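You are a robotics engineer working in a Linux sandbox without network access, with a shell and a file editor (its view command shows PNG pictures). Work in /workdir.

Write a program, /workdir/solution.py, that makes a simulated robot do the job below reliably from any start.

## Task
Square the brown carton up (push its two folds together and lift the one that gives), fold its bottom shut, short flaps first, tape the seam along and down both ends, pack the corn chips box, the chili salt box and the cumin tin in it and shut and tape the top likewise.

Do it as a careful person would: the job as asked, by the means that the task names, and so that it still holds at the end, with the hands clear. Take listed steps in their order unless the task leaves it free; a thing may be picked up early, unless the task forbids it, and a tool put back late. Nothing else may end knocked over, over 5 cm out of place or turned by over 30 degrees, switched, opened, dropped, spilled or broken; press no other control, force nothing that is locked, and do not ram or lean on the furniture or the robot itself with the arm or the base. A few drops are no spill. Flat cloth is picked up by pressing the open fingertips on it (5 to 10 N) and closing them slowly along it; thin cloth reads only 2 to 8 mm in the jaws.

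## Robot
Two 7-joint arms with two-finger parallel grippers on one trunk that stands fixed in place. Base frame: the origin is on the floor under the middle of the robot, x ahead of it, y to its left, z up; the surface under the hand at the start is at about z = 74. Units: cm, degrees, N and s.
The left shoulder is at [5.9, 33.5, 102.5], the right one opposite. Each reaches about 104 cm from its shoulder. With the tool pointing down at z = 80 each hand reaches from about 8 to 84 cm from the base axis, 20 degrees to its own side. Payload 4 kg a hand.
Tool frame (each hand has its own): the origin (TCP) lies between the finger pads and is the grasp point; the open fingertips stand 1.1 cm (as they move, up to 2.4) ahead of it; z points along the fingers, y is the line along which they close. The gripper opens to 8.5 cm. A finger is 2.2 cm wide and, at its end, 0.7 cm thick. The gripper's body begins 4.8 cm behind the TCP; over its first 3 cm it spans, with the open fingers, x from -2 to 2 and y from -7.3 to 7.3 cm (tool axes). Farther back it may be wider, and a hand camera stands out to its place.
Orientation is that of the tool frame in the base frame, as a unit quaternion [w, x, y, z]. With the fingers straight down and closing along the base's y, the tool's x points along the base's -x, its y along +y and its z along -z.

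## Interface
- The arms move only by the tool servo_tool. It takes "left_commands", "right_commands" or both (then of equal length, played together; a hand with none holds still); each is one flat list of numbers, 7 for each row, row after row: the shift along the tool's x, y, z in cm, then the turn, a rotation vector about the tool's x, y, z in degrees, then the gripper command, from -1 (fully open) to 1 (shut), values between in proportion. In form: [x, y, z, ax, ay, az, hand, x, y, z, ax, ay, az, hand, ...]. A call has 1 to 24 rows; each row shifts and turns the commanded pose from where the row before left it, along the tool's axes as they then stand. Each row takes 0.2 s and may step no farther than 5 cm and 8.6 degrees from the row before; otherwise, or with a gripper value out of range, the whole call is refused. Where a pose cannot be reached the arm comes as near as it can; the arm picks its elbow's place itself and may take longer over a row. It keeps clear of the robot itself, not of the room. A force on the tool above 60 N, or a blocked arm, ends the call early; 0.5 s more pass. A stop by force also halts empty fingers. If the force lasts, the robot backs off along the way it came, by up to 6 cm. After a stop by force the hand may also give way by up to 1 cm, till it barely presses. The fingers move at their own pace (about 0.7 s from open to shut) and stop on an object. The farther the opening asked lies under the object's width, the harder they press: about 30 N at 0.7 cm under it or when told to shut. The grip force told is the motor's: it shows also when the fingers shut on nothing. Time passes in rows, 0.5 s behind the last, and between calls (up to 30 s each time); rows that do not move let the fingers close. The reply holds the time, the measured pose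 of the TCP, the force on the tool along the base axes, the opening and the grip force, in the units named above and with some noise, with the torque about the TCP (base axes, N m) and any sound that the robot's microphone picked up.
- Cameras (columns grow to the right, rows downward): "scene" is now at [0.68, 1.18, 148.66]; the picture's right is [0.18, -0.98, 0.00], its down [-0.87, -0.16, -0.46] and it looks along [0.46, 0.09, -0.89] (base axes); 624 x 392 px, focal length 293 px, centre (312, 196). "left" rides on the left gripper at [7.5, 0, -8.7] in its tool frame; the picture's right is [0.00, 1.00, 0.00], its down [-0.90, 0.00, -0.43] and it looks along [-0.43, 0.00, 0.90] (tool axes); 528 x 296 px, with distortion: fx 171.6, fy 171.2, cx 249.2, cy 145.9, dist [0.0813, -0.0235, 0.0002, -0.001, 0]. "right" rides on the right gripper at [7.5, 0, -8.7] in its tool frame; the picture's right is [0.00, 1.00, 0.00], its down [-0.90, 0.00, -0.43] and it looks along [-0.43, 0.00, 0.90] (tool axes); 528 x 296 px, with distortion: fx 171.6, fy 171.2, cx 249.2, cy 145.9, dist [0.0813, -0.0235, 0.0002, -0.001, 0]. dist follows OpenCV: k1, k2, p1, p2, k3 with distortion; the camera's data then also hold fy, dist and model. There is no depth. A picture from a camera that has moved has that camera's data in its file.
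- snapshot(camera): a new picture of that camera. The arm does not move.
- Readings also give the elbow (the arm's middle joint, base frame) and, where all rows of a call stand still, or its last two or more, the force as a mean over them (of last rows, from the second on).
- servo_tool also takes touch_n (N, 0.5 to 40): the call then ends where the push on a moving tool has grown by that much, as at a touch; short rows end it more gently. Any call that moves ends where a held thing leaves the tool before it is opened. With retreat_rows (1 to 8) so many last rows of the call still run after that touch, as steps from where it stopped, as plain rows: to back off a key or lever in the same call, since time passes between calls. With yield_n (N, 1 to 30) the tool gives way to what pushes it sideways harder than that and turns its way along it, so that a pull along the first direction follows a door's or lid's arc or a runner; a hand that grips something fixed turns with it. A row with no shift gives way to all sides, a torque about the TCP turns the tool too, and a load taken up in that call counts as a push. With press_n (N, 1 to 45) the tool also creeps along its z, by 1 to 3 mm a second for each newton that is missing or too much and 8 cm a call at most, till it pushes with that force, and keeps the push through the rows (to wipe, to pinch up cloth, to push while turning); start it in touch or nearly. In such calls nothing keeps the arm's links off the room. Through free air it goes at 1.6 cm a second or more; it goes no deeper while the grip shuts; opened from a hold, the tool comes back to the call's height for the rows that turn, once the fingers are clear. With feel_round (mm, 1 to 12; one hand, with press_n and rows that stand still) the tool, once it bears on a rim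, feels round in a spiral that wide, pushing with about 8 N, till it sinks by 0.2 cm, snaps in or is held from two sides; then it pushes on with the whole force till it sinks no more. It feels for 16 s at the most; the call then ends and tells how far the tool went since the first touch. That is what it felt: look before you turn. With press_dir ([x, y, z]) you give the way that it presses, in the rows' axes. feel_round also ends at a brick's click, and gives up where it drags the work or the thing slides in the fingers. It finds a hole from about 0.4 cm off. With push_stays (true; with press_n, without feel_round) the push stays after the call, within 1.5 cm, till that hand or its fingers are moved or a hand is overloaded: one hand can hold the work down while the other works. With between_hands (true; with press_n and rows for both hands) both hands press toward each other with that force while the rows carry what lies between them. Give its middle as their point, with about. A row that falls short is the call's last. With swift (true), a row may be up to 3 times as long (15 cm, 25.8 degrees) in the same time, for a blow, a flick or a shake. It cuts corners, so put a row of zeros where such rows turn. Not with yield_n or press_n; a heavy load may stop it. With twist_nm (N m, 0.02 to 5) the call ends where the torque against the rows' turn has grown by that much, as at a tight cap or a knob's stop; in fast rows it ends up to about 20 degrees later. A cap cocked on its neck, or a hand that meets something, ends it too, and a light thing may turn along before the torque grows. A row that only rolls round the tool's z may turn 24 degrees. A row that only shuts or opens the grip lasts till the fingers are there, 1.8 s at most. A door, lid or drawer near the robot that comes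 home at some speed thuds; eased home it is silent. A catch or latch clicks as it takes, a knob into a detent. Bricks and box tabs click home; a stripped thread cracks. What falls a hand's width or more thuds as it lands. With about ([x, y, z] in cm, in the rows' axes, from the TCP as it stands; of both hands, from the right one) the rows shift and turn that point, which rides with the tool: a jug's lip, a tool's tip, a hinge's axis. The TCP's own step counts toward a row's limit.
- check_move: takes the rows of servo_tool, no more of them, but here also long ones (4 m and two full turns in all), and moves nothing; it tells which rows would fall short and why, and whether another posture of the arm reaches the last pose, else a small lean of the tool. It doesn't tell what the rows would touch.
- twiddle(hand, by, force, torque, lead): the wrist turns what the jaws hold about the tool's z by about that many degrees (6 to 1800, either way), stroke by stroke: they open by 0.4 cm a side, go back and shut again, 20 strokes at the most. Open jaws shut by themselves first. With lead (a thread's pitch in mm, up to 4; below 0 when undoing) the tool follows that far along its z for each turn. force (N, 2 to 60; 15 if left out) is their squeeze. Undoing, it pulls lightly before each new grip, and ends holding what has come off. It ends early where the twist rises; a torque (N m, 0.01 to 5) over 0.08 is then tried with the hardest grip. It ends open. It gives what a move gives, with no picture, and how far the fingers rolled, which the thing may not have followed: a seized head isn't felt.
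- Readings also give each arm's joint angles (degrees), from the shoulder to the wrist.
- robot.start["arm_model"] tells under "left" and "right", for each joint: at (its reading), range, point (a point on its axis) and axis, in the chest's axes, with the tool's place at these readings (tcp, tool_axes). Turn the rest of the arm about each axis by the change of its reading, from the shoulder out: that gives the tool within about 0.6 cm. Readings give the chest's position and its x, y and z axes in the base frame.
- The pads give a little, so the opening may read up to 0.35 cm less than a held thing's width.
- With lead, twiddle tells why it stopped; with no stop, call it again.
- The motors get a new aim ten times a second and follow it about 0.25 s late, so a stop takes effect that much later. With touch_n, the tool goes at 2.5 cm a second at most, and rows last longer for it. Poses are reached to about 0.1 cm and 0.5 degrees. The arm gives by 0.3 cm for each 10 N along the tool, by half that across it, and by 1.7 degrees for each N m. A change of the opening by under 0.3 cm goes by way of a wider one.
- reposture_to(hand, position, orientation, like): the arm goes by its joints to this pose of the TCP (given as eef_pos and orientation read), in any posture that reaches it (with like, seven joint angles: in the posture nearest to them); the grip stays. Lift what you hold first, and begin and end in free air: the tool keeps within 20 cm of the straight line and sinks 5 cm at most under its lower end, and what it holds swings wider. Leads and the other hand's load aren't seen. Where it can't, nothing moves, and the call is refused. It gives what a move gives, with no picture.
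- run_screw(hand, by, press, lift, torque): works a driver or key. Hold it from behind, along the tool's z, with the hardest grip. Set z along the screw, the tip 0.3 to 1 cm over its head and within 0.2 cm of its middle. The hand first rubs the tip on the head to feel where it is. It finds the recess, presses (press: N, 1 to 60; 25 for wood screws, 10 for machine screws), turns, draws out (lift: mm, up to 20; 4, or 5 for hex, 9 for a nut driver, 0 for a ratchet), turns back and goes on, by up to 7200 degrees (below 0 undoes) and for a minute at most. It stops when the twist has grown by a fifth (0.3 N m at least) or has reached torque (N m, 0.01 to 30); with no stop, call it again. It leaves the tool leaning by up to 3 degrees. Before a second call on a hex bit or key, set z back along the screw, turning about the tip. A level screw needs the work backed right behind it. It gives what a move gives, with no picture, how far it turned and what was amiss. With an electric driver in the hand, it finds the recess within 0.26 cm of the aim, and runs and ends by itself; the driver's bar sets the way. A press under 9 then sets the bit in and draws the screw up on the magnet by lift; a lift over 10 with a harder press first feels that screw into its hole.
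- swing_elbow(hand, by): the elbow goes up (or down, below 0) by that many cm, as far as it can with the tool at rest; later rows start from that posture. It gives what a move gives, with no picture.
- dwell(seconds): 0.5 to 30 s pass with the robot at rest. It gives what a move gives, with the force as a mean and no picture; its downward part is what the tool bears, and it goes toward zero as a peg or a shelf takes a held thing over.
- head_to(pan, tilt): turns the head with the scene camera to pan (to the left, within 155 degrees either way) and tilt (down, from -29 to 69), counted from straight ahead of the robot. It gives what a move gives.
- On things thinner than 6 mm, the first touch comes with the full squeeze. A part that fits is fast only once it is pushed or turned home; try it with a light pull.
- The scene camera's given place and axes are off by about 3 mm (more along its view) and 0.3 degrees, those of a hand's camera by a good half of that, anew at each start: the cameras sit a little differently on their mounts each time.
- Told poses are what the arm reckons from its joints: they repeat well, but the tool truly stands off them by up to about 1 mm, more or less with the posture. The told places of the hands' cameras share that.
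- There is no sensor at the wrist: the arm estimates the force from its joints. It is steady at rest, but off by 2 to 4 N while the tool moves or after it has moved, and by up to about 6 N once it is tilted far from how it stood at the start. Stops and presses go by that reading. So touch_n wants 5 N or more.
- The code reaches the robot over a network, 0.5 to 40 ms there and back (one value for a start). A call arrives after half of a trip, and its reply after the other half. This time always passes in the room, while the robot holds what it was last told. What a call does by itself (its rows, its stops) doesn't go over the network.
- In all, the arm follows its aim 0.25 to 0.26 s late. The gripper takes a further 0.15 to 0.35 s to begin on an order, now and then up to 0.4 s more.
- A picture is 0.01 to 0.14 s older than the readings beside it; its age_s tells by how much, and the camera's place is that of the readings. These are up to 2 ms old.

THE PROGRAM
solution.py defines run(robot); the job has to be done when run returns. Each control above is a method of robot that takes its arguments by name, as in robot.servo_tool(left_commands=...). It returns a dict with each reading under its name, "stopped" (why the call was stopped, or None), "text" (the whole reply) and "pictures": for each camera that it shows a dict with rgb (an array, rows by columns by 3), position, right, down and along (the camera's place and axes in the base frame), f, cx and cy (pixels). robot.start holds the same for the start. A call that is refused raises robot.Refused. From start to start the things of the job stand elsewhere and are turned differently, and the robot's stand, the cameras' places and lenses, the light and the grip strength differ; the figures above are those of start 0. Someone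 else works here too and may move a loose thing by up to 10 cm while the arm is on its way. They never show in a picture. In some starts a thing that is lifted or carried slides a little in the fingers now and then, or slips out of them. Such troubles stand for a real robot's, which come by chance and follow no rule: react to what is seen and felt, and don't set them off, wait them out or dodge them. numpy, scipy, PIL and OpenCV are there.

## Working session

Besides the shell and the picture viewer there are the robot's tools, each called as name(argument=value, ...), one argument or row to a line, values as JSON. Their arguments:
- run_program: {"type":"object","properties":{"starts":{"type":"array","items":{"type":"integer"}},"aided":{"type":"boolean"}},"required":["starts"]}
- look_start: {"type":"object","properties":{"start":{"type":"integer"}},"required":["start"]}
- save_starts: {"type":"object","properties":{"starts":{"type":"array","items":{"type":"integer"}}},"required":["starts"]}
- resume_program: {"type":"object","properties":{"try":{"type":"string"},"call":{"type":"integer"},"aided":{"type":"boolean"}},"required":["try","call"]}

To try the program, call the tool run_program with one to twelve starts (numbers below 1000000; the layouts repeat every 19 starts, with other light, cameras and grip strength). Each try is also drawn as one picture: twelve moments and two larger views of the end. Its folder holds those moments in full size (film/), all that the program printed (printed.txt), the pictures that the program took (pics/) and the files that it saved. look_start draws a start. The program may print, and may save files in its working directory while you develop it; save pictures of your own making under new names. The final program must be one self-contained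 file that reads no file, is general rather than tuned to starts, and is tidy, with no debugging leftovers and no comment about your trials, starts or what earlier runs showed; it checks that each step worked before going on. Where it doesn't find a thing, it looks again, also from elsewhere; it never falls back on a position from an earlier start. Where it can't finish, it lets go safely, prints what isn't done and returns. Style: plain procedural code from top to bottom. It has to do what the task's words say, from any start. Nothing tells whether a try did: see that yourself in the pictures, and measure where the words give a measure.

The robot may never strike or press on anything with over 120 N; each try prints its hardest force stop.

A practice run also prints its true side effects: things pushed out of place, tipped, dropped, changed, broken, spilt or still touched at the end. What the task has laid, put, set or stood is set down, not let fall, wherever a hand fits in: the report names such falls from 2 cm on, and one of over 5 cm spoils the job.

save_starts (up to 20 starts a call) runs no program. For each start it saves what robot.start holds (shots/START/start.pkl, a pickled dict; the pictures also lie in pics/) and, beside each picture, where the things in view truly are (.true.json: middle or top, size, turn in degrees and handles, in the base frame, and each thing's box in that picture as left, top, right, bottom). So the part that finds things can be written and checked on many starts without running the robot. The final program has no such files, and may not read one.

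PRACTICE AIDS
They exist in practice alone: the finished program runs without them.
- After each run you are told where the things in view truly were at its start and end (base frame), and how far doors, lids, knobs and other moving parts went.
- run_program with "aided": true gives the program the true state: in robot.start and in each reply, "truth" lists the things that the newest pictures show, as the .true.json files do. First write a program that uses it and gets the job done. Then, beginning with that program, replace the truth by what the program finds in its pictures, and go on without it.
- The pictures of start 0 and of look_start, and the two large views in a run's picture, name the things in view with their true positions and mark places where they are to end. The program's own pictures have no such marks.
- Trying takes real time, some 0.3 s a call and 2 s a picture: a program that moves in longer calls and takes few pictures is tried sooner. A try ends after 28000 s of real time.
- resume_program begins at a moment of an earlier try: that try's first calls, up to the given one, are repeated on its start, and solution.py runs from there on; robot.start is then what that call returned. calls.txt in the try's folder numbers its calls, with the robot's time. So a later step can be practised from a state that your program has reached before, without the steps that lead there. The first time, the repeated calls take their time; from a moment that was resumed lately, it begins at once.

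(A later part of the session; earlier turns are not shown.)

```bash
cd /workdir && diff -r src_080 src | head -600
```

```text
diff -r src_080/p1_core.py src/p1_core.py
218c218
<             boxes += [(pose @ shift(*np.add(low, high) / 2), np.subtract(high, low) / 2)
---
>             boxes += [(pose @ shift(*np.add(low, high) / 2), abs(np.subtract(high, low)) / 2)
416a417
>             S.doubtful.add(name)
diff -r src_080/p2_moves.py src/p2_moves.py
20a21
> BUTT = -11.7                           # where the gun is held to let it hang, along the lying gun
199a201,225
> def across(start, end, way):
>     """Four poses from one downward pose to another, turning the short way round (0) or the long one (1)."""
>     angle = wrap(yaw_of(end) - yaw_of(start))
>     angle -= 360 * np.sign(angle) * way
>     return [shift(*(end - start)[:3, 3] * k / 3) @ start @ turn(Z, -angle * k / 3) for k in range(4)]
> 
> 
> def hanging_path(start, swing, end, slant, facing, way):
>     """Lift the gun by its handle's end till it hangs, and lay it down nose first, right side up.
> 
>     It is first swung clear of what it lies against. Held lightly, it pivots between the fingers.
>     """
>     def hold(frame, x, height, slant, facing):
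>         return frame @ tool_pose(np.zeros(3), (x, 0, height), X * sind(slant) - Z * cosd(slant), facing * X)
> 
>     start, end = start @ shift(BUTT, -1.8 * S.face, 0), end @ shift(BUTT, -1.8, 0)
>     clear, laid = start @ turn(Z, swing), facing * S.face
>     pick = hold(start, 0, 3, slant, facing)
>     arc = [hold(end, 28 * (1 - cosd(angle)), 3 + 27 * sind(angle), 40, laid) for angle in range(75, -1, -15)]
>     poses = [hold(clear, 0, 4, slant, facing),
>              *across(hold(clear, 0, 33, 0, facing), hold(end, 24, 33, 0, laid), way), hold(end, 24, 33, 40, laid), *arc]
>     return ([raised((pick, 5.5), 9), (pick, 5.5), (pick, 0.0)] + [(pose, 1.75) for pose in poses]
>             + [raised((arc[-1], 5.5), 12)])
> 
> 
210,213c236
<     angle = wrap(yaw_of(over) - yaw_of(high))
<     angle -= 360 * np.sign(angle) * way
<     between = [shift(*(over - high)[:3, 3] * k / 3) @ high @ turn(Z, -angle * k / 3) for k in range(4)]
<     return ([raised((pick, jaws), 11), (pick, jaws)] + [(pose, 0.0) for pose in [pick, *between, place]]
---
>     return ([raised((pick, jaws), 11), (pick, jaws)] + [(pose, 0.0) for pose in [pick, *across(high, over, way), place]]
diff -r src_080/p3_seeing.py src/p3_seeing.py
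132c132,133
< def gun_model():
---
> def gun_model(face=1):
>     """The gun as it lies on its side plate (face 1), or with that plate up (-1)."""
139c140,146
<     return joined([(shift(3.55, 0.95, 0), roll), (shift(-9, -1.8, 0), handle)])
---
>     if face > 0:
>         return joined([(shift(3.55, 0.95, 0), roll), (shift(-9, -1.8, 0), handle)])
>     rim = [(x, y, 5.8) for x, y in ((-4.3, 3.3), (-4.3, -2.3), (7, -2.3), (15.2, 4.5), (14.5, 6.2), (-4.3, 3.3))]
>     plate = model_of([block((-4.3, -2.3, 5.6), (8.5, 4, 5.8))], line(rim, 1.0),
>                      *(line([(-3, y, 5.8), (7, y, 5.8)], 1.2, kind, -0.7) for y in (-1, 2) for kind in (RED, ORANGE)))
>     return joined([(shift(0, 0, -0.2) @ turn(Y, -4) @ pose, part) for pose, part in (
>         (shift(3.55, -0.95, 0), roll), (shift(-9, 1.8, 0), handle), (np.eye(4), plate))])
158,159c165,166
<     """How a thing stands: the carton's stance, or the size of one of the goods along its frame's axes."""
<     return S.stance if name == 'carton' else S.size.get(name)
---
>     """How a thing stands: the carton's stance, the gun's face, or the size of one of the goods along its frame."""
>     return {'carton': S.stance, 'tape gun': S.face, **S.size}.get(name)
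167c174
<     return gun_model() if name == 'tape gun' else leaflet_model()
---
>     return gun_model(form or S.face) if name == 'tape gun' else leaflet_model()
diff -r src_080/p3z_finding.py src/p3z_finding.py
9a10,11
>     elif name == 'tape gun':
>         S.face, S.shape[name] = form, np.multiply(SHAPES[name], (1, form, 1))
62c64,68
<     """One of the goods stands upright, unless it has fallen on its side."""
---
>     """A thing stands as it did, unless it may have fallen over."""
>     if name not in S.doubtful:
>         return [form_of(name)]
>     if name == 'tape gun':
>         return [1, -1]
64c70
<     return [(length, breadth, height)] + [(length, height, breadth)] * (name in S.handled)
---
>     return [(length, breadth, height), (length, height, breadth)]
69,71c75,76
<     if name in GOODS:
<         return [(form, S.where[name], 13, 90) for form in forms_of(name)]
<     return [(form, pose, 13, 30) for form, pose in [(form_of(name), S.where[name])] + S.hoped * (name == 'carton')]
---
>     places = [(form, S.where[name]) for form in forms_of(name)] + S.hoped * (name == 'carton')
>     return [(form, pose, 13, 90 if name in GOODS else 30) for form, pose in places]
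80c85
<     return [(form_of(name), on_table(62, -24, -90), 58, 180 if name == 'tape gun' else 90)]
---
>     return [(form, on_table(62, -24, -90), 58, 180 if name == 'tape gun' else 90) for form in forms_of(name)]
139c144
<             inside = in_carton(name) if name in S.handled and S.stance == 'top' else []
---
>             inside = in_carton(name) if name in GOODS and name in S.doubtful and S.stance == 'top' else []
diff -r src_080/p4_places.py src/p4_places.py
16,17c16,17
< def free_way(start, end, points):
<     """Whether points of the carton come no nearer than 1 cm to another thing on its way."""
---
> def free_way(start, end, points, name='carton', room=1.0):
>     """Whether points of a thing stay so far from the other things on its way, or as far as they are at first."""
19,20c19,20
<     least = min(1.0, spare(start, points) - 0.2)
<     return all(spare(start @ shift(*step * k / 8) @ turn(twist, k / 8), points) > least for k in range(1, 9))
---
>     least = min(room, spare(start, points, name) - 0.2)
>     return all(spare(start @ shift(*step * k / 8) @ turn(twist, k / 8), points, name) > least for k in range(1, 9))
228a229,239
> def gun_area():
>     return patch((-15.4, -6.3), (15.4, 6.3))
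> 
> 
> def gun_places():
>     """Frames where the gun is out of the arms' way while they turn the carton."""
>     area = gun_area()
>     return [frame for frame in grid(range(38, 100, 4), range(-78, -30, 4), range(-15, 61, 15), (54, -72, 15))
>             if inside_table(frame, area) > 4 and spare(frame, area, 'tape gun') > 12]
> 
> 
230,234c241
<     """Where the gun is easy to take, and out of the arms' way while they turn the carton."""
<     area = patch((-15.4, -6.3), (15.4, 6.3))
<     frames = [frame for frame in grid(range(38, 100, 4), range(-78, -30, 4), range(-15, 61, 15), (54, -72, 15))
<               if inside_table(frame, area) > 4 and spare(frame, area, 'tape gun') > 12]
<     frame = first_good(frames, lambda frame: [gun_plan(frame, slant)])
---
>     frame = first_good(gun_places(), lambda frame: [gun_plan(frame, slant)])
235a243,266
> 
> 
> def hanging_options(start, end):
>     def room(swing):
>         return min(2.5, spare(start @ shift(BUTT, 0, 0) @ turn(Z, swing) @ shift(-BUTT, 0, 0), gun_area(), 'tape gun'))
> 
>     swing = max((0, 10, -10, 20, -20, 30, -30), key=room)
>     return {(slant, facing, way): {'right': hanging_path(start, swing, end, slant, facing, way)}
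>             for slant, facing in ((0, 1), (0, -1), (30, 1), (-30, -1), (55, 1), (-50, -1)) for way in (0, 1)}
> 
> 
> def choose_hanging_place():
>     """Where the gun can be brought as it hangs from the hand, and is then easy to take."""
>     start = S.where['tape gun']
>     keys = [key for key, paths in hanging_options(start, start).items() if plan(part(paths, 0, 5), ['tape gun'])]
> 
>     def plans(frame):
>         yield gun_plan(frame, SLANTS[0])
>         options = hanging_options(start, frame)
>         yield best_plan({key: options[key] for key in keys}, ['tape gun'], GOOD)
> 
>     return first_good((frame for frame in gun_places()
>                        if free_way(start @ shift(BUTT, 0, 0), frame @ shift(11, 0, 0), [6 * Z], 'tape gun', 10)),
>                       plans, 20, 0)
diff -r src_080/p5_steps.py src/p5_steps.py
94c94
<     S.handled.add(name)
---
>     S.doubtful.add(name)
178a179,197
> def right_gun():
>     """Lay the gun right side up at a good place, if it lies on its other side or where its handle cannot be had."""
>     if S.face > 0 and any(gun_plan(S.where['tape gun'], slant) for slant in SLANTS):
>         return
>     end = choose_hanging_place()
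>     if end is None:
>         raise Failed('the tape gun lies out of reach')
>     path = approach('tape gun', lambda frame: hanging_options(frame, end))['right']
>     pick_up('tape gun', 'right', path[:3], 2.2)
>     try:
>         go({'right': path[3:-2]}, 0.8)
>         set_down('right', path[-2][0], 5.5, 6)
>     finally:
>         if S.held['right']:
>             let_go('right')
>     settle('tape gun', 1, end)
>     locate('tape gun')
> 
> 
183a203
>     right_gun()
189a210
>     right_gun()
204c225
<         if S.home is None or alike(S.where['tape gun'], S.home, 3, 20):
---
>         if S.home is None or S.face > 0 and alike(S.where['tape gun'], S.home, 3, 20):
457c478
<     S.stance, S.crease, S.hoped, S.heard, S.liked = 'flat', 0.85, [], [], {}
---
>     S.stance, S.face, S.crease, S.hoped, S.heard, S.liked = 'flat', 1, 0.85, [], [], {}
459c480
<     S.taped, S.packed, S.handled = set(), set(), set()
---
>     S.taped, S.packed, S.doubtful = set(), set(), set()
```

```bash
cd /workdir && cat src/p1_core.py
```

```text
"""Square up a flat carton, tape its bottom, pack three goods and tape its top.

Poses are 4 x 4 matrices, in cm and degrees. A path is a list of (pose, jaw opening).
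The carton's frame has its origin on the table under its middle, x along its length, z up.
"""
from contextlib import contextmanager
from functools import partial
from itertools import chain
from types import SimpleNamespace

import cv2
import numpy as np
from scipy.spatial.transform import Rotation

HANDS = ('left', 'right')
SIDE = {'left': -1, 'right': 1}
X, Y, Z = np.eye(3)
TABLE_Z = 74.0
OPEN = 8.5
GOOD = 0.6  # a plan with this mark is good enough
NO_LOAD = np.zeros((0, 4))

S = SimpleNamespace()  # what is known about the robot and the things


class Failed(Exception):
    """A step did not work."""


# ---------------------------------------------------------------- geometry

def sind(angle):
    return np.sin(np.radians(angle))


def cosd(angle):
    return np.cos(np.radians(angle))


def wrap(angle, period=360):
    return (angle + period / 2) % period - period / 2


def unit(v):
    return np.asarray(v, float) / np.linalg.norm(v)


def shift(x, y, z):
    pose = np.eye(4)
    pose[:3, 3] = x, y, z
    return pose


def turn(axis, angle):
    pose = np.eye(4)
    pose[:3, :3] = Rotation.from_rotvec(axis * angle, degrees=True).as_matrix()
    return pose


def on_table(x, y, yaw):
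    return shift(x, y, TABLE_Z) @ turn(Z, yaw)


def yaw_of(pose):
    return np.degrees(np.arctan2(pose[1, 0], pose[0, 0]))


def moved(pose, points):
    return np.asarray(points, float) @ pose[:3, :3].T + pose[:3, 3]


def tool_pose(point, target, z, x):
    """The pose with these z and x axes that brings a point of the tool to the target."""
    z = unit(z)
    x = unit(x - z * (x @ z))
    pose = np.eye(4)
    pose[:3, :3] = np.column_stack([x, np.cross(z, x), z])
    pose[:3, 3] = target - pose[:3, :3] @ point
    return pose


def downward(x, y, z, yaw):
    return tool_pose(np.zeros(3), (x, y, z), -Z, turn(Z, yaw)[:3, 0])


def difference(a, b):
    """The shift and the rotation vector, in the axes of pose a, that lead to pose b."""
    d = np.linalg.inv(a) @ b
    return d[:3, 3], Rotation.from_matrix(d[:3, :3]).as_rotvec(degrees=True)


def apart(a, b):
    """Distance and angle between two poses."""
    return tuple(np.linalg.norm(d) for d in difference(a, b))


def alike(a, b, distance=2, angle=6):
    return np.all(np.less(apart(a, b), (distance, angle)))


def placed(frame, paths):
    return {hand: [(frame @ pose, jaws) for pose, jaws in path] for hand, path in paths.items()}


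def both(make, arguments):
    """Paths for both hands, from a function of the hand's side and further arguments."""
    return {hand: [make(SIDE[hand], *a) for a in arguments] for hand in HANDS}


def subdivide(paths, step, angle):
    """Cut the hands' paths into equally many short pieces; a shorter path waits at its end."""
    fine = {hand: [path[0]] for hand, path in paths.items()}
    for i in range(1, max(map(len, paths.values()))):
        ends = {hand: path[min(i, len(path) - 1)] for hand, path in paths.items()}
        legs = {hand: difference(fine[hand][-1][0], ends[hand][0]) for hand in paths}
        need = max(max(np.linalg.norm(d) / step, np.linalg.norm(r) / angle) for d, r in legs.values())
        count = max(1, int(np.ceil(need - 1e-6)))
        for hand, (d, r) in legs.items():
            start = fine[hand][-1][0]
            fine[hand] += [(start @ shift(*d * k / count) @ turn(r, k / count), ends[hand][1])
                           for k in range(1, count + 1)]
    return fine


# ---------------------------------------------------------------- the arms' shape and reach

def tip_z(jaws):
    """How far the fingertips stand ahead of the grasp point."""
    return np.interp(jaws, [0, 2, 4, 6, 8.5], [2.4, 2.35, 2.15, 1.8, 1.1])


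def read_arm(hand, start):
    model = start['arm_model'][hand]
    chest = shift(*start['chest position'])
    chest[:3, :3] = np.transpose(start['chest axes'])
    points = moved(chest, model['point'])
    axes = np.array([unit(chest[:3, :3] @ axis) for axis in model['axis']])
    twists = np.zeros((7, 4, 4))
    twists[:, :3, :3] = np.cross(np.eye(3), axes[:, None])
    twists[:, :3, 3] = np.cross(points, axes)
    tool_axes = np.array(model['tool_axes'])
    low, high = np.transpose(model['range'])
    return SimpleNamespace(at=np.array(model['at']), low=low, high=high, points=points, axes=axes, twists=twists,
                           tool=chest @ tool_pose(np.zeros(3), model['tcp'], tool_axes[2], tool_axes[0]))


def forward(hand, q):
    """Tool poses, joint points and joint axes for an array of postures."""
    arm = S.arm[hand]
    a = np.radians(q - arm.at)[..., None, None]
    links = np.eye(4) + np.sin(a) * arm.twists + (1 - np.cos(a)) * (arm.twists @ arm.twists)
    for i in range(1, 7):
        links[..., i, :, :] = links[..., i - 1, :, :] @ links[..., i, :, :]
    points = (links[..., :3, :3] @ arm.points[..., None])[..., 0] + links[..., :3, 3]
    axes = (links[..., :3, :3] @ arm.axes[..., None])[..., 0]
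    return links[..., 6, :, :] @ arm.tool, points, axes


def step_toward(hand, q, target):
    """The least joint motion toward a pose, as the servo makes it, and the error before it."""
    tool, points, axes = forward(hand, q)
    twist = np.cross(tool[:, :3, :3], target[:3, :3], axis=-2).sum(-1) / 2
    error = np.hstack([target[:3, 3] - tool[:, :3, 3], 20 * twist])
    jacobian = np.concatenate([np.cross(axes, tool[:, None, :3, 3] - points), 20 * axes], -1)
    normal = jacobian.transpose(0, 2, 1) @ jacobian + 0.3 * np.eye(6)
    change = (jacobian @ np.linalg.solve(normal, error[..., None]))[..., 0]
    change /= np.maximum(1, np.abs(change).max(-1, keepdims=True) / 0.6)
    return q + np.degrees(change), np.abs(tool - target).max((1, 2))


def joint_margin(hand, q):
    return np.minimum(q - S.arm[hand].low, S.arm[hand].high - q).min(-1)


def postures(hand, pose):
    """Many different sets of joint angles that bring the tool to a pose."""
    q = np.random.default_rng(0).uniform(S.arm[hand].low, S.arm[hand].high, (240, 7))
    for _ in range(22):
        q, error = step_toward(hand, q, pose)
    q = wrap(q)
    return q[(error < 0.02) & (joint_margin(hand, q) > 2)]


def hand_balls(jaws):
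    """Balls (x, y, z, radius) that fill the gripper, its camera and the wrist."""
    finger = [(0, jaws / 2, tip_z(jaws) - 1, 1.0), (0, jaws / 2 + 0.6, tip_z(jaws) - 3, 1.3),
              (0, 2.0 + 0.42 * jaws, tip_z(jaws) - 5.6, 1.9), (0, 4.4 + 0.13 * jaws, -7, 2.0),
              (5.7, 2.4, -15.7, 3.0)]
    body = [(0, 0, -8, 3.2), (0, 0, -12, 4.0), (-3.8, 0, -10, 2.4), (8.2, 0, -9.7, 2.4),
            (0, 0, -18, 4.5), (0, 0, -24, 5.0)]
    return np.array(finger + [(x, -y, z, r) for x, y, z, r in finger] + body)


def arm_balls(hand, q, jaws):
    """Balls that fill the arm, the hand and its load, for postures [time, choice, joint]."""
    tool, points, _ = forward(hand, q)
    local = np.array([np.vstack([hand_balls(w), S.load[hand]]) for w in jaws])[:, None]
    ends = local[..., :3] @ tool[..., :3, :3].swapaxes(-1, -2) + tool[..., None, :3, 3]
    shares = np.array([[1, 0, 0], [1, 0, 0], [.7, .3, 0], [.45, .55, 0], [.22, .78, 0], [0, 1, 0],
                       [0, .75, .25], [0, .5, .5], [0, .25, .75], [0, 0, 1]])
    links = shares @ points[..., [1, 3, 5], :]
    links[..., 0, 2] -= 13
    return np.concatenate([links, ends], -2), np.r_[6.5, 7, 6.5, 6.5, 6.5, 7.5, 6.5, 6, 5.5, 6, local[0, 0, :, 3]]


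def ball_gap(a, radii_a, b, radii_b):
    square = (a * a).sum(-1)[..., :, None] + (b * b).sum(-1)[..., None, :] - 2 * a @ b.swapaxes(-1, -2)
    return (np.sqrt(np.maximum(square, 0)) - radii_a[:, None] - radii_b).min((-1, -2))


def obstacles(skip):
    """Boxes (pose, half size) for the robot's trunk, the bounds of the work space and the things."""
    wall = shift(170, 0, 100) if S.table is None else S.table @ shift(0, 180, 0) @ turn(Z, 90)
    boxes = [(shift(-2, 0, 80), (8, 8, 80)), (shift(0, 153, 100), (200, 100, 100)),
             (wall, (100, 300, 100)), (shift(-122, 0, 100), (100, 200, 100))]
    for name, pose in S.where.items():
        if name not in skip:
            boxes += [(pose @ shift(*np.add(low, high) / 2), abs(np.subtract(high, low)) / 2)
                      for low, high in S.shape[name]]
    return boxes


def box_gap(balls, radii, skip):
    gap = np.inf
    for pose, half in obstacles(skip):
        outside = np.maximum(np.abs((balls - pose[:3, 3]) @ pose[:3, :3]) - half, 0)
        gap = np.minimum(gap, (np.sqrt(np.einsum('...i,...i', outside, outside)) - radii).min(-1))
    return gap


def own_gap(balls, radii):
    """How far an arm's wrist and hand stay from its upper part."""
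    return ball_gap(balls[..., :6, :], radii[:6], balls[..., 9:, :], radii[9:])


def free_room(balls, radii, skip=()):
    """How far an arm's balls stay from the table, the obstacles and the arm's own upper part."""
    return np.min([(balls[..., 2] - radii).min(-1) - TABLE_Z + 0.6, box_gap(balls, radii, skip),
                   own_gap(balls, radii)], axis=0)


def hand_room(waypoint, skip):
    balls = hand_balls(waypoint[1])
    return box_gap(moved(waypoint[0], balls[:, :3]), balls[:, 3], skip)


def other(hand):
    return HANDS[1 - HANDS.index(hand)]


def resting_balls(hand):
    return arm_balls(hand, joints(hand)[None, None], [S.goal[hand][1]])


def follow(hand, path, skip):
    """Postures from which the arm gets through a fine path, each with a mark from 0 (barely) to 1 (easily)."""
    track = [postures(hand, path[0][0])]
    for pose, _ in path[1:]:
        q, error = step_toward(hand, step_toward(hand, track[-1], pose)[0], pose)
        good = (error < 0.3) & (joint_margin(hand, q) > 1) & (np.abs(q - track[-1]).max(-1) < 25)
        track = [t[good] for t in track + [q]]
        if not good.any():
            return None
    track = np.array(track)
    if track.size == 0:
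        return None
    balls, radii = arm_balls(hand, track, [jaws for _, jaws in path])
    elbow_bend = track[..., 3].min(0)
    marks = np.minimum([np.minimum(joint_margin(hand, track).min(0) / 15, (elbow_bend - 8) / 20),
                        free_room(balls[..., :10, :], radii[:10], set(skip) - {'carton'}).min(0) / 4,
                        own_gap(balls, radii).min(0) / 3,
                        np.full(len(track[0]), box_gap(balls[:, 0, 10:], radii[10:], skip).min() / 1.5)], 1.3)
    effort = np.abs((track[0] - S.liked.get(hand, joints(hand))) * (1, 1.5, 0.8, 1, 0.5, 0.6, 0.3)).max(-1) / 500
    mark, liking = np.minimum(marks.min(0), 1), marks.mean(0) / 2 - effort
    best = [i for i in np.argsort(-mark - liking) if mark[i] > 0][:20]
    if not best or (balls[:, 0, 10:, 2] - radii[10:]).min() < TABLE_Z - 0.6:
        return None
    return SimpleNamespace(q=track[0, best], mark=mark[best], liking=liking[best], balls=balls[:, best], radii=radii)


def plan(paths, skip=()):
    """Start postures for the hands' paths, the best first, and their mark; None if there are none."""
    found = []
    for hand, path in subdivide(paths, 3.0, 7.0).items():
        found.append(follow(hand, path, skip))
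        if not found[-1]:
            return None
    a, b = found[0], found[-1]
    mark, liking = a.mark, a.liking
    if len(found) == 2:
        if ball_gap(a.balls[:, 0, 10:], a.radii[10:], b.balls[:, 0, 10:], b.radii[10:]).min() < 0:
            return None
        gap = np.array([np.minimum(ball_gap(a.balls[:, [i], :10], a.radii[:10], b.balls, b.radii),
                                   ball_gap(a.balls[:, [i]], a.radii, b.balls[:, :, :10], b.radii[:10])).min(0)
                        for i in range(len(a.q))])
        mark, liking = np.minimum(np.minimum.outer(a.mark, b.mark), gap / 3), np.add.outer(a.liking, b.liking) / 2
    ranked = [index for index in sorted(np.ndindex(mark.shape), key=lambda i: -mark[i] - liking[i]) if mark[index] > 0]
    if not ranked:
        return None
    starts = []
    for index in ranked:
        q = np.array([arm.q[i] for arm, i in zip(found, index)])
        if len(starts) < 6 and all(np.abs(q - earlier).max() > 30 for earlier in starts):
            starts.append(q)
    return SimpleNamespace(starts=[dict(zip(paths, q)) for q in starts], paths=paths, mark=mark.max(),
                           rank=(mark + liking).max(), swept=(a.balls[:, 0], a.radii))


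def best_plan(options, skip=(), enough=0.9):
    """The best plan for one of several alternative paths, with that alternative's key, or None."""
    best = None
    for key, paths in options.items():
        found = plan(paths, skip)
        if found and (best is None or found.rank > best.rank):
            best, found.key = found, key
            if best.mark >= enough:
                break
    return best


def mark_of(found):
    return found.mark if found else 0


def detours(hand, start, goal):
    """Batches of postures to pass by: first those above the direct way or near it, then ever wilder ones."""
    def near(spread):
        return start + S.random.uniform(-0.1, 1.1, (120, 1)) * (goal - start) + S.random.normal(0, spread, (120, 7))

    above = []
    for share in np.linspace(0, 1, 7):
        q = (start + share * (goal - start))[None]
        pose = forward(hand, q)[0][0]
        for _ in range(7):
            pose = shift(0, 0, 4) @ pose
            q = step_toward(hand, step_toward(hand, q, pose)[0], pose)[0]
            above.append(q)
    yield np.vstack([*above, near(8), near(15)])
    yield from map(near, (25, 40, 40, 60, 60, 90))


def route(hand, goal, jaws):
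    """Postures that lead from the present one to the goal clear of everything, or None."""
    start, arm, rest = joints(hand), S.arm[hand], resting_balls(other(hand))
    shares = np.linspace(0, 1, 21)[:, None, None]

    def room(q):
        balls, radii = arm_balls(hand, q, [jaws] * len(q))
        return np.minimum(free_room(balls, radii), ball_gap(balls, radii, *rest) - 1.5)

    def clear(a, b):
        q = a + shares * (b - a)
        wanted = np.minimum(5, np.minimum(first + np.abs(q - start).max(-1) / 10,
                                          last + np.abs(q - goal).max(-1) / 10) - 0.7)
        return (room(q) > wanted).all(0)

    first, last = room(np.array([[start, goal]]))[0]
    if last < -1.5:
        return None
    if clear(start[None], goal[None])[0]:
        return [goal]
    reached, leading = [], []
    for via in detours(hand, start, goal):
        via = np.clip(via, arm.low + 6, arm.high - 6)
        via = via[room(via[None])[0] > 5]
        if len(via):
            reached += list(via[clear(start[None], via)])
            leading += list(via[clear(via, goal[None])])
        if reached and leading:
            ways = np.array([(start, a, b, goal) for a in reached[:100] for b in leading[:100]])
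            heights = forward(hand, ways)[0][..., 2, 3]
            ways = ways[np.argsort(np.abs(np.diff(ways, axis=1)).max(-1).sum(-1) + 2 * heights.sum(-1))[:200]]
            good = clear(ways[:, 1], ways[:, 2])
            if good.any():
                return ways[good.argmax(), 1:]
    return None


# ---------------------------------------------------------------- moving

def pose_of(hand):
    w, x, y, z = S.last[hand + '_orientation']
    pose = shift(*S.last[hand + '_eef_pos'])
    pose[:3, :3] = Rotation.from_quat([x, y, z, w]).as_matrix()
    return pose


def aim(hand):
    """The pose that the hand was last told."""
    return S.goal[hand][0]


def joints(hand):
    return np.array(S.last[hand + '_joint angles'], float)


def force(hand):
    return np.array(S.last[hand + '_force'], float)


def width(hand):
    return S.last[hand + '_grip_width']


def wait(seconds):
    S.last = S.robot.dwell(seconds=seconds)


def empty(hand):
    S.held[hand], S.load[hand] = None, NO_LOAD


def check_loads():
    for hand, name in S.held.items():
        if name and width(hand) < 1.2:
            empty(hand)
            S.doubtful.add(name)
            raise Failed(f'the {name} has slipped from the {hand} hand')


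def halted():
    """After a stop, the hands go on from where they are."""
    S.goal = {hand: (pose_of(hand), S.goal[hand][1]) for hand in HANDS}
    wait(1)


def play(rows, **options):
    """Send up to 24 fine steps for both hands."""
    for hand, path in rows.items():
        numbers = []
        for (before, _), (pose, jaws) in zip([S.goal[hand], *path], path):
            numbers += [*np.concatenate(difference(before, pose)), np.clip(1 - 2 * jaws / OPEN, -1, 1)]
        options[hand + '_commands'] = [float(n) for n in numbers]
    S.last = S.robot.servo_tool(**options)
    S.goal = {hand: path[-1] for hand, path in rows.items()}
    S.heard += [line for line in S.last['text'].split('\n') if line.startswith('heard')]
    trouble = S.last['stopped'] or ('a pose is out of reach' if 'out of reach' in S.last['text'] else None)
    if trouble:
        halted()
    check_loads()
    return trouble


def go(paths, step=3.0, rest=0, **options):
    """Move along the paths, at most `step` cm a row, and stand still for `rest` rows."""
    paths = {hand: list(paths.get(hand, [S.goal[hand]])) for hand in HANDS}
    for _ in range(12):
        fine = subdivide({hand: [S.goal[hand]] + path for hand, path in paths.items()}, step, min(7, 1 + 3 * step))
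        fine = {hand: path[1:] + path[-1:] * rest for hand, path in fine.items()}
        for first in range(0, len(fine['left']), 24):
            trouble = play({hand: path[first:first + 24] for hand, path in fine.items()}, **options)
            if trouble:
                break
        else:
            return
        if 'left the tool' not in trouble:
            break
        off = [sum(apart(aim(hand), pose)[0] for hand, (pose, _) in zip(HANDS, row))
               for row in zip(*(fine[hand][first:first + 24] for hand in HANDS))]
        paths = {hand: path[first + int(np.argmin(off)):] for hand, path in fine.items()}
    raise Failed(trouble)


def descend(paths):
    """Move toward the work, and stop at anything that is in the way."""
    go(paths, 0.5, 2, touch_n=14)


def reposture(hand, pose, q):
    x, y, z, w = Rotation.from_matrix(pose[:3, :3]).as_quat().tolist()
    S.last = S.robot.reposture_to(hand=hand, position=pose[:3, 3].tolist(), orientation=[w, x, y, z], like=q.tolist())
    S.goal[hand] = (pose, S.goal[hand][1])
    trouble = S.last['stopped']
    if trouble:
        halted()
    check_loads()
    if trouble:
        raise Failed(trouble)


def travel(hand, q, pose, jaws):
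    """Bring an arm through free air to a posture and its pose; tells whether there was a way."""
    for _ in range(5):
        stations = route(hand, q, S.goal[hand][1])
        if stations is None:
            return False
        steps, start = [], joints(hand)
        for station in stations:
            count = int(np.ceil(np.abs(station - start).max() / 35))
            steps += [start + (station - start) * k / count for k in range(1, count + 1)]
            start = station
        try:
            for posture in steps[:-1]:
                reposture(hand, forward(hand, posture)[0], posture)
            reposture(hand, pose, q)
        except S.robot.Refused:
            continue
        if jaws != S.goal[hand][1]:
            go({hand: [(pose, jaws)]}, rest=3)
        return True
    return False


def park(hand):
    """Lift a hand to its own side, where it hides nothing and is in nobody's way."""
    poses = [downward(x, -SIDE[hand] * y - 8, z, yaw)
             for x, y, z in ((36, 42, 106), (40, 38, 114)) for yaw in (0, 90, 180, 270)]
    if any(apart(aim(hand), pose)[0] < 1 for pose in poses):
        return
    plans = filter(None, (plan({hand: [(pose, S.goal[hand][1])]}) for pose in poses))
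    if not any(travel(hand, p.starts[0][hand], *p.paths[hand][0]) for p in sorted(plans, key=lambda p: -p.rank)):
        raise Failed(f'the {hand} arm finds no way to its side')


def take_up(chosen):
    """Bring the arms to the start of planned paths, moving one aside if it bars the other's way."""
    hands = list(chosen.paths)
    if len(hands) == 1 and ball_gap(*chosen.swept, *resting_balls(other(hands[0]))).min() < 5:
        park(other(hands[0]))
    for aside in (None, *HANDS):
        if aside:
            park(aside)
        for start in chosen.starts:
            waiting = hands
            for _ in hands:
                waiting = [hand for hand in waiting if not travel(hand, start[hand], *chosen.paths[hand][0])]
            if not waiting:
                return
    raise Failed('the arms find no way to their places')
```

```bash
cd /workdir && cat src/p2_moves.py src/p4_places.py
```

```text
# ---------------------------------------------------------------- the things' sizes

END, WALL, FLAP = 11.2, 7.65, 7.6      # from the carton's middle to its end walls and long walls; a flap's length
MIDDLE = {'lying': 7.85, 'bottom': 12.6, 'top': 5.3}   # height of the walls' middle, by the side that is up
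CARTON = {'flat': [((-11.2, -12.7, 0), (26.2, 12.7, 1.4))],
          'lying': [((-11.4, -12.7, 0), (11.4, 12.7, 15.7))],
          'bottom': [((-11.4, -7.9, 0), (11.4, 7.9, 25.3))],
          'top': [((-11.4, -7.9, 0), (11.4, 7.9, 18)), ((-11.4, -14.5, 10), (11.4, 14.5, 17))]}
GOODS = {'corn chips box': (12, 5.5, 4), 'chili salt box': (8, 4.8, 3.6), 'cumin tin': (5.2, 5.2, 3.8)}
# where the goods go: across the carton, at what level, and how far off their middle they are held
PACKED = {'corn chips box': (0, 0.4, 2), 'chili salt box': (2.8, 4.4, 0), 'cumin tin': (-4.1, 4.4, 0)}
SPREAD = 58                            # how far the top's long flaps stay bent outward for packing
SLANTS, SAG = (40, 30, 20, 10, 0), 4   # the hand's slant on the gun's handle, best first; the lifted gun's sag
LEG = 5.0                              # how far the tape runs down each end
FIRST, LAST, CUTTING = -12, -63, -37   # the gun's tilt on the first end, on the last end and for the cut
SHAPES = {'tape gun': [((-1.9, -4.5, 0), (8.9, 6.3, 5.8)), ((8, -6.3, 0), (15.4, 1, 5.8)),
                       ((-15.4, -3, 0), (0, -0.6, 4.5))],
          'leaflet': [((-21, -9.7 + 4.5 * k, 0), (21, 9.7, 9 + 9 * k)) for k in range(3)]}
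BUTT = -11.7                           # where the gun is held to let it hang, along the lying gun
ROLLER = shift(14.15, -5.05, 2.9)      # the tape gun's roller, in the frame of the lying gun
GUN_BALLS = np.array([(-10.6, 5.9, 0, 5.6), (-1, 0, 0, 1.5), (-4, 1, 1.5, 2), (-4, 1, -1.5, 2),
                      (-23, 3.2, 0, 2), (-28, 3.2, 0, 2)])


# ---------------------------------------------------------------- hand poses, in the frame of the thing worked on

def raised(waypoint, height):
    return shift(0, 0, height) @ waypoint[0], waypoint[1]


def paired(rows):
    """Paths for both hands, from rows of (left waypoint, right waypoint)."""
    return dict(zip(HANDS, map(list, zip(*rows))))


def part(paths, first, last=None):
    return {hand: path[first:last] for hand, path in paths.items()}


def on_flat(side, height, lean):
    """Fingertips on the flat carton, left and right of its middle; leaning toward the robot, they reach farther."""
    return tool_pose((0, 0, tip_z(4)), (7.5 + 10 * side, -lean / 6, height + 2.4 * sind(lean)),
                     Y * sind(lean) - Z * cosd(lean) - side * X * sind(6), side * X), 4.0


def at_left_fold(along, lean):
    """Both fingertips on the table, against the left fold."""
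    return tool_pose((-1.1, 0, tip_z(OPEN)), (along - 11, 0, 0.15 + 2.2 * sind(lean)),
                     X * sind(lean) - Z * cosd(lean), -X), OPEN


def hook(along, height, facing, lean=14):
    """The inside of one fingertip at a spot, with the other finger to the left of it."""
    return tool_pose((0, facing * OPEN / 2, tip_z(OPEN)), (along, 0, height),
                     -Z * cosd(lean) - X * sind(lean), facing * Y), OPEN


def folds_squeezed(facing, angle, squeeze, slide=0, lean=4):
    """The hands at both folds, with the right one lifted by an angle about the bottom wall's right crease.

    The flat carton gives only if the right fingertip pushes level with the crease between the two layers.
    """
    height = np.interp(angle, (8, 40), (S.crease, -0.8)) + 15 * sind(angle)
    return at_left_fold(slide + squeeze, lean), hook(11 + slide + 15 * cosd(angle) - squeeze, height, facing)


def corner_hooked(facing, angle, slide, lift=0):
    """One fingertip on top of the opened carton, the other round its upper right crease."""
    return hook(10.8 + slide + 15 * cosd(angle), 15 * sind(angle) - 1.4 + lift, facing)


def opening_paths(facing):
    """Squeeze the folds, lift the right one, bend the carton past square and let it come back."""
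    left, right = folds_squeezed(facing, 0, -1.5)
    away = raised(at_left_fold(1, 15), 14)
    rows = [(raised(left, 7), raised(right, 7)), (left, right)]
    rows += [folds_squeezed(facing, *a) for a in (
        (0, 0.7), (4, 0.7), (4, 2.2), (10, 2.0), (15, 1.4), (20, 0.9), (30, 0.5), (40, 0, 0, 8), (50, 0, 2, 12),
        (60, 0, 6, 18), (70, 0, 10, 25), (80, 0, 13, 32), (90, 0, 14, 36), (98, 0, 14, 36))]
    rows += [(left, corner_hooked(facing, 100, 14)) for left in (rows[-1][0], raised(at_left_fold(11, 36), 1), away)]
    rows += [(away, corner_hooked(facing, angle, 13)) for angle in (108, 116, 124, 131)]
    rows += [(away, corner_hooked(facing, angle, 13, lift))
             for angle, lift in ((120, 0.2), (110, 0.2), (100, 0.4), (90, 1.1), (78, 1.1))]
    return paired(rows + [(away, hook(28, 19, facing, 3))])


def dragging_paths(start, end, lean):
    """Press on the flat carton with both hands and slide it to another place."""
    step, twist = difference(start, end)

    def press(side, share, height):
        pose, jaws = on_flat(side, height, lean)
        return start @ shift(*step * share) @ turn(twist, share) @ pose, jaws

    return both(press, [(0, 8), (0, 2)] + [(k / 4, 1) for k in range(5)] + [(1, 8)])


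def at_end_wall(side, roll, cone, gap, jaws):
    """Both fingertips on an end wall, from the carton's axis; the wrist stands off that axis toward `roll`."""
    up = moved(turn(X, roll), Z)
    camera = 1 if cone < 50 else -1
    return tool_pose((1.1 * camera, 0, tip_z(jaws)), side * (END + 0.2 + gap) * X,
                     -side * X * cosd(cone) - up * sind(cone), camera * up), jaws


def carry_paths(start, end, before, after, angle, roll, cone, lift=1.2):
    """Squeeze the carton's ends, lift it, roll it by an angle about its length and set it down at `end`."""
    step, twist = difference(start, end)
    offset = moved(turn(X, -angle), Z) * (3.0 if angle == 0 else 1.6 * (after == 'top'))
    jaws = 4.0 if angle else 6.0

    def hold(side, share, above, gap, rise=0):
        height = MIDDLE[before] * cosd(angle * share) + MIDDLE[after] * abs(sind(angle * share)) + above
        middle = start @ shift(*step * share + height * Z) @ turn(twist, share) @ turn(X, angle * share)
        return raised((middle @ shift(*offset) @ at_end_wall(side, roll, cone, gap, jaws)[0], jaws), rise)

    rise = 6 if angle else 11
    return both(hold, [(0, 0, 2.5, rise), (0, 0, 1.5), (0, 0, -0.6)] + [(k / 6, lift, -0.6) for k in range(7)]
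                + [(1, 0, -0.6), (1, 0, 1.5), (1, 0, 2.5, rise)])


def at_flap(out, crease, angle, gap, radius, lean, jaws, face=1):
    """Both fingertips on a flap's outer (face 1) or inner (-1) side; at angle 0 the flap stands upright."""
    normal = face * (out * cosd(angle) + Z * sind(angle))
    spot = crease + radius * (Z * cosd(angle) - out * sind(angle)) + (0.2 + gap) * normal
    z, x = -Z * cosd(lean) - out * sind(lean), out * cosd(lean) - Z * sind(lean)
    return tool_pose((0, 0, tip_z(jaws)), spot + 1.1 * abs(x @ normal) * normal, z, x), jaws


def short_flap_paths(up):
    """Bend both short flaps in, well past level, so that they stay level."""
    def push(side, angle, gap=0, rise=0):
        lean = np.interp(angle, (10, 60), (2, 9))
        return raised(at_flap(side * X, side * END * X + (MIDDLE[up] + 4.7) * Z, angle, gap, 6, lean, 5), rise)

    return both(push, [(0, 2.5, 5), (0, 2.5)] + [(a,) for a in np.linspace(0, 152, 11)]
                + [(a,) for a in np.linspace(135, 70, 5)] + [(70, 0, 9)])


def long_flap_paths(up):
    """Press both long flaps shut."""
    def push(side, angle, gap=0, rise=0):
        lean = np.interp(angle, (10, 70), (2, 22))
        return raised(at_flap(side * Y, side * WALL * Y + (MIDDLE[up] + 5.1) * Z, angle, gap, 5.5, lean, 8), rise)

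    spread = SPREAD * (up == 'top')
    out = 3 + spread / 10
    return both(push, [(-spread, out, 7 + spread / 10), (-spread, out)] + [(a,) for a in np.linspace(-spread, 96, 10)]
                + [(a,) for a in (75, 55, 35)] + [(35, 0, 8)])


def spreading_paths():
    """Bend both long flaps of the top outward, to let a hand in."""
    def push(side, angle, gap=0, rise=0):
        return raised(at_flap(side * Y, side * WALL * Y + (MIDDLE['top'] + 5.1) * Z, angle, gap, 6, 12, 8, -1), rise)

    return both(push, [(0, 1.3, 7), (0, 1.3)] + [(a,) for a in np.linspace(0, -100, 8)] + [(-70,), (-45,), (-45, 0, 8)])


def gun_grip(slant):
    """The tool's pose on the gun's handle, in the roller's frame."""
    return tool_pose(np.zeros(3), (-19, 3.25, 0.3), X * sind(slant) - Z * cosd(slant), X)


def roller_at(along, height, tilt):
    """The roller's frame over the seam; at tilt 0 the gun hangs straight down from its handle."""
    return tool_pose(np.zeros(3), (along, 0, height), Y, X * sind(tilt) - Z * cosd(tilt))


def on_lid(along, height, lean):
    """The open fingertips on both long flaps, astride the seam."""
    out = X * cosd(35) - Y * sind(35)
    return tool_pose((1.1 * np.sign(lean), 0, tip_z(OPEN)), (along, 0, height),
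                     -Z * cosd(lean) - out * sind(lean), out), OPEN


def beside_lid(along, height, lean):
    pose, jaws = on_lid(along, height, lean)
    return shift(0, -16, 8) @ pose, jaws


def taping_paths(up, grip):
    """An outline of the taping: the left hand holds the flaps ahead of the gun, then behind it."""
    lid = MIDDLE[up] + 5.3
    ahead, behind = (6, lid, 15), (-6, lid, -10)
    left = ([raised(on_lid(*ahead), 9)] + [on_lid(*ahead)] * 4 + [raised(on_lid(*ahead), 4)]
            + [beside_lid(*ahead), beside_lid(*behind), raised(on_lid(*behind), 4)]
            + [on_lid(*behind)] * 5 + [raised(on_lid(*behind), 9)])
    right = ([(-17, -3, FIRST), (-14.5, -LEG, FIRST), (-12, -LEG, FIRST), (-12, 1.5, FIRST)] + [(-5, 1, FIRST)] * 3
             + [(8, 1, CUTTING)] * 3 + [(12, 1, LAST), (12, -LEG, LAST), (12, -LEG, CUTTING), (15, -LEG, CUTTING),
                                        (17, -3, CUTTING)])
    return {'left': left, 'right': [(roller_at(x, lid + z, tilt) @ grip, 0.0) for x, z, tilt in right]}


def gun_paths(frame, grip, jaws):
    return {'right': [raised((frame @ ROLLER @ grip, jaws), height) for height in (9, 0, 14)]}


def across(start, end, way):
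    """Four poses from one downward pose to another, turning the short way round (0) or the long one (1)."""
    angle = wrap(yaw_of(end) - yaw_of(start))
    angle -= 360 * np.sign(angle) * way
    return [shift(*(end - start)[:3, 3] * k / 3) @ start @ turn(Z, -angle * k / 3) for k in range(4)]


def hanging_path(start, swing, end, slant, facing, way):
    """Lift the gun by its handle's end till it hangs, and lay it down nose first, right side up.

    It is first swung clear of what it lies against. Held lightly, it pivots between the fingers.
    """
    def hold(frame, x, height, slant, facing):
        return frame @ tool_pose(np.zeros(3), (x, 0, height), X * sind(slant) - Z * cosd(slant), facing * X)

    start, end = start @ shift(BUTT, -1.8 * S.face, 0), end @ shift(BUTT, -1.8, 0)
    clear, laid = start @ turn(Z, swing), facing * S.face
    pick = hold(start, 0, 3, slant, facing)
    arc = [hold(end, 28 * (1 - cosd(angle)), 3 + 27 * sind(angle), 40, laid) for angle in range(75, -1, -15)]
    poses = [hold(clear, 0, 4, slant, facing),
             *across(hold(clear, 0, 33, 0, facing), hold(end, 24, 33, 0, laid), way), hold(end, 24, 33, 40, laid), *arc]
    return ([raised((pick, 5.5), 9), (pick, 5.5), (pick, 0.0)] + [(pose, 1.75) for pose in poses]
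            + [raised((arc[-1], 5.5), 12)])


def moving_path(name, start, end, clearing, spin, facing, way):
    """Take one of the goods from above, carry it at some height and set it down."""
    _, breadth, height = S.size[name]
    jaws = breadth + 2

    def grasp(at, side):
        return at @ tool_pose(np.zeros(3), (-side * PACKED[name][2], 0, height - 1.2), -Z, side * X)

    pick, place = grasp(start @ turn(Z, spin), 1), grasp(end, facing)
    high, over = (shift(0, 0, TABLE_Z + clearing - pose[2, 3]) @ pose for pose in (pick, place))
    return ([raised((pick, jaws), 11), (pick, jaws)] + [(pose, 0.0) for pose in [pick, *across(high, over, way), place]]
            + [(place, breadth + 1.2), (over, breadth + 1.2)])


# ---------------------------------------------------------------- choosing where to work

def patch(low, high, height=3):
    """Points all over a rectangle, a little above the table."""
    xs, ys = (np.linspace(a, b, 2 + int((b - a) / 2.5)) for a, b in zip(low[:2], high))
    return np.array([(x, y, height) for x in xs for y in ys])


def spare(frame, points, skip='carton'):
    """How far points of a frame stay from the other things."""
    return box_gap(moved(frame, points), 0, [skip])


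def free_way(start, end, points, name='carton', room=1.0):
    """Whether points of a thing stay so far from the other things on its way, or as far as they are at first."""
    step, twist = difference(start, end)
    least = min(room, spare(start, points, name) - 0.2)
    return all(spare(start @ shift(*step * k / 8) @ turn(twist, k / 8), points, name) > least for k in range(1, 9))


def inside_table(frame, points):
    """How far points of a frame stay from the table's front edge and its left edge."""
    return moved(np.linalg.inv(S.table) @ frame, points)[:, :2].min()


@contextmanager
def supposing(**changes):
    """Plan for a while as if things were otherwise."""
    before = {key: getattr(S, key) for key in changes}
    vars(S).update(changes)
    try:
        yield
    finally:
        vars(S).update(before)


def grown(boxes, margin):
    return [(np.subtract(low, (margin, margin, 0)), np.add(high, (margin, margin, 0))) for low, high in boxes]


def carton_at(frame):
    """Suppose that the carton stands at a place, give or take a little."""
    return supposing(where={**S.where, 'carton': frame}, shape={**S.shape, 'carton': grown(CARTON[S.stance], 1.4)})


def footprint(margin, height=3):
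    return patch(*grown(CARTON[S.stance], margin)[0], height)


def plan_with(load, paths, skip):
    """Plan as if the right hand held this load."""
    with supposing(load={**S.load, 'right': load}):
        return plan(paths, skip)


def gun_balls(grip):
    return np.column_stack([moved(np.linalg.inv(grip), GUN_BALLS[:, :3]), GUN_BALLS[:, 3]])


def opening_options(frame):
    return {facing: placed(frame, opening_paths(facing)) for facing in (-1, 1)}


def dragging_options(start, end):
    return {lean: dragging_paths(start, end, lean) for lean in (0, 25)}


def rolling_options(frame, before, after, angle):
    return {(roll, cone): carry_paths(frame, frame, before, after, angle, -np.sign(angle) * roll, cone)
            for cone in (28, 38) for roll in (55, 35, 20, 70)}


def sliding_options(start, end, up):
    lift = 1.2 if free_way(start, end, footprint(0.6)) else 7
    return {(roll, cone): carry_paths(start, end, up, up, 0, roll, cone, lift)
            for cone in (80, 86) for roll in (0, -15, 15)}


def moving_options(name, start, end, clearing):
    """Ways to move one of the goods in which the hand fits beside it."""
    spins = range(0, 360, 45 if S.size[name] == GOODS['cumin tin'] else 180)
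    paths = {(hand, spin, facing, way): moving_path(name, start, end, clearing, spin, facing, way)
             for hand in HANDS for way in (0, 1) for spin in spins for facing in (1, -1)}
    return {key: {key[0]: path} for key, path in paths.items()
            if min(hand_room(raised(path[1], height), [name]) for height in (0, 4, 8)) > 0}


def packing_options(name, start, carton):
    """Ways into the carton, so high that even a thing that hangs askew in the fingers clears the flaps."""
    return moving_options(name, start, carton @ shift(0, *PACKED[name][:2]) @ turn(Z, 90), 20 + 0.7 * GOODS[name][0])


def grid(xs, ys, yaws, wanted):
    """Frames on the table, the most like the wanted (x, y, yaw) first."""
    places = sorted(((x, y, yaw) for x in xs for y in ys for yaw in yaws),
                    key=lambda place: np.linalg.norm(np.subtract(place, wanted) * (1, 0.7, 0.4)))
    return [on_table(*place) for place in places]


def first_good(frames, plans, most=40, least=0.1):
    """The first frame whose plans are all good; failing that, the best of the first few, or None."""
    best, best_mark = None, least
    for count, frame in enumerate(frames):
        mark = 1
        for found in plans(frame):
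            mark = min(mark, mark_of(found))
            if mark <= best_mark:
                break
        if mark > best_mark:
            best, best_mark = frame, mark
        if best_mark >= GOOD or count >= (5 * most if best is None else most):
            break
    return best


def choose_flat_place(least):
    """The nearest place to which the flat carton can be slid so that the hands fit beside its folds."""
    start = S.where['carton']
    area = footprint(0)
    beside = np.array([(-14, y, 3) for y in (-5, 0, 5)] + [(x, y, 4) for x in (28, 31) for y in (-2, 2)])
    places = []
    for dx in range(-18, 13, 3):
        for dy in range(-14, 15, 2):
            for angle in range(-30, 31, 6):
                frame = shift(dx, dy, 0) @ start @ shift(7.5, 0, 0) @ turn(Z, angle) @ shift(-7.5, 0, 0)
                room = spare(frame, np.vstack([area, beside]))
                if room > 1 and inside_table(frame, [(-11, -9, 0), (26, -9, 0)]) > 0:
                    cost = np.hypot(dx, dy) + abs(angle) / 5 + abs(wrap(yaw_of(frame) + 92)) / 4 - 4 * min(room, 3)
                    places.append((cost, frame))

    def plans(frame):
        yield best_plan(opening_options(frame), ['carton'], GOOD)
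        yield best_plan(dragging_options(start, frame), ['carton'], GOOD)

    return first_good((frame for _, frame in sorted(places, key=lambda place: place[0])
                       if free_way(start, frame, area)), plans, 20, least)


def carton_places(frames, room):
    """Those frames where the carton stands on the table, clear of the things by some room, and can be carried to.

    Its present place stands in for frames so near that it is not worth moving there.
    """
    here, body = S.where['carton'], patch((-11.4, -8), (11.4, 8))
    return (frame for frame in (here if alike(frame, here, 1.2, 3) else frame for frame in frames)
            if inside_table(frame, [(-11.4, 0, 0), (11.4, 0, 0)]) > -1.5 and inside_table(frame, body) > -4.5
            and spare(frame, room) > 1 and free_way(here, frame, footprint(0, 7)))


def way_to(frame):
    if frame is not S.where['carton']:
        yield best_plan(sliding_options(S.where['carton'], frame, S.stance), ['carton'], GOOD)


def sealing_plans(frame):
    grip = gun_grip(SLANTS[0] + SAG)
    yield plan_with(gun_balls(grip), placed(frame, taping_paths(S.stance, grip)), ['carton', 'tape gun'])
    for paths in (short_flap_paths, long_flap_paths):
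        yield plan_with(NO_LOAD, placed(frame, paths(S.stance)), ['carton'])


def choose_sealing_place():
    """Where both arms can fold and tape."""
    frames = [S.where['carton']] + grid(range(34, 52, 2), range(-27, 4, 3), range(-145, -114, 5), (41, -15, -130))
    return first_good(carton_places(frames, footprint(1)),
                      lambda frame: chain(sealing_plans(frame), way_to(frame)), 60, 0.3)


def choose_rolling_place(rolls):
    """Where both arms can roll the carton."""
    def plans(frame):
        for roll in reversed(rolls):
            yield best_plan(rolling_options(frame, *roll), ['carton'], GOOD)

    frames = [S.where['carton']] + grid(range(36, 68, 3), range(-33, 4, 3), range(-102, -70, 6), (42, -19, -96))
    return first_good(carton_places(frames, patch((-16, -14), (16, 14))),
                      lambda frame: chain(plans(frame), way_to(frame)))


def choose_packing_place(names):
    """Where the top flaps can be spread and a hand can bring these goods."""
    names = [name for name in names if name in S.where]

    def plans(frame):
        with carton_at(frame):
            options = {name: packing_options(name, S.where.pop(name), frame) for name in names}
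        if not all(options.values()):
            yield None
        for count, name in enumerate(names, 1):
            yield best_plan(options[name], [*names[:count], 'carton'], GOOD)
        yield plan(placed(frame, spreading_paths()), ['carton'])

    frames = grid(range(32, 60, 3), range(-33, 1, 3), range(-150, -79, 10), (39, -16, -125))
    return first_good(carton_places(frames, footprint(1)), lambda frame: chain(plans(frame), way_to(frame)))


def choose_place_apart(name):
    """The nearest place for the carton that leaves a hand room beside one of the goods."""
    def plans(frame):
        with carton_at(frame):
            room = moving_options(name, S.where[name], S.where[name], 15)
        return way_to(frame) if room else [None]

    x, y, yaw = *S.where['carton'][:2, 3], yaw_of(S.where['carton'])
    steps = np.arange(-12, 13, 3)
    return first_good(carton_places(grid(x + steps, y + steps, yaw + 3 * steps[3:6], (x, y, yaw)), footprint(1)), plans)


def choose_spot(name, carton):
    """Where one of the goods is out of the way of the carton, here and at its next place."""
    start, around = S.where[name], patch(*S.shape[name][0])
    needed = moved(carton, footprint(0))

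    def room(frame):
        return min(8, spare(frame, around, name), ball_gap(needed, np.zeros(len(needed)), moved(frame, around), 0))

    frames = [frame for frame in grid(range(26, 74, 2), range(-50, 36, 2), (0, 45, 90, 135), (50, 20, 0))
              if inside_table(frame, around) > 2.5 and room(frame) > 3.5]
    return first_good(sorted(frames, key=lambda frame: -room(frame) // 1.5),
                      lambda frame: [best_plan(moving_options(name, start, frame, 15), [name], GOOD)], 15)


def gun_plan(frame, slant, jaws=5.5):
    return plan_with(NO_LOAD, gun_paths(frame, gun_grip(slant), jaws), ['tape gun'])


def gun_area():
    return patch((-15.4, -6.3), (15.4, 6.3))


def gun_places():
    """Frames where the gun is out of the arms' way while they turn the carton."""
    area = gun_area()
    return [frame for frame in grid(range(38, 100, 4), range(-78, -30, 4), range(-15, 61, 15), (54, -72, 15))
            if inside_table(frame, area) > 4 and spare(frame, area, 'tape gun') > 12]


def choose_gun_place(slant=SLANTS[0]):
    frame = first_good(gun_places(), lambda frame: [gun_plan(frame, slant)])
    return S.where.get('tape gun', S.home) if frame is None else frame


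def hanging_options(start, end):
    def room(swing):
        return min(2.5, spare(start @ shift(BUTT, 0, 0) @ turn(Z, swing) @ shift(-BUTT, 0, 0), gun_area(), 'tape gun'))

    swing = max((0, 10, -10, 20, -20, 30, -30), key=room)
    return {(slant, facing, way): {'right': hanging_path(start, swing, end, slant, facing, way)}
            for slant, facing in ((0, 1), (0, -1), (30, 1), (-30, -1), (55, 1), (-50, -1)) for way in (0, 1)}


def choose_hanging_place():
    """Where the gun can be brought as it hangs from the hand, and is then easy to take."""
    start = S.where['tape gun']
    keys = [key for key, paths in hanging_options(start, start).items() if plan(part(paths, 0, 5), ['tape gun'])]

    def plans(frame):
        yield gun_plan(frame, SLANTS[0])
        options = hanging_options(start, frame)
        yield best_plan({key: options[key] for key in keys}, ['tape gun'], GOOD)

    return first_good((frame for frame in gun_places()
                       if free_way(start @ shift(BUTT, 0, 0), frame @ shift(11, 0, 0), [6 * Z], 'tape gun', 10)),
                      plans, 20, 0)
```

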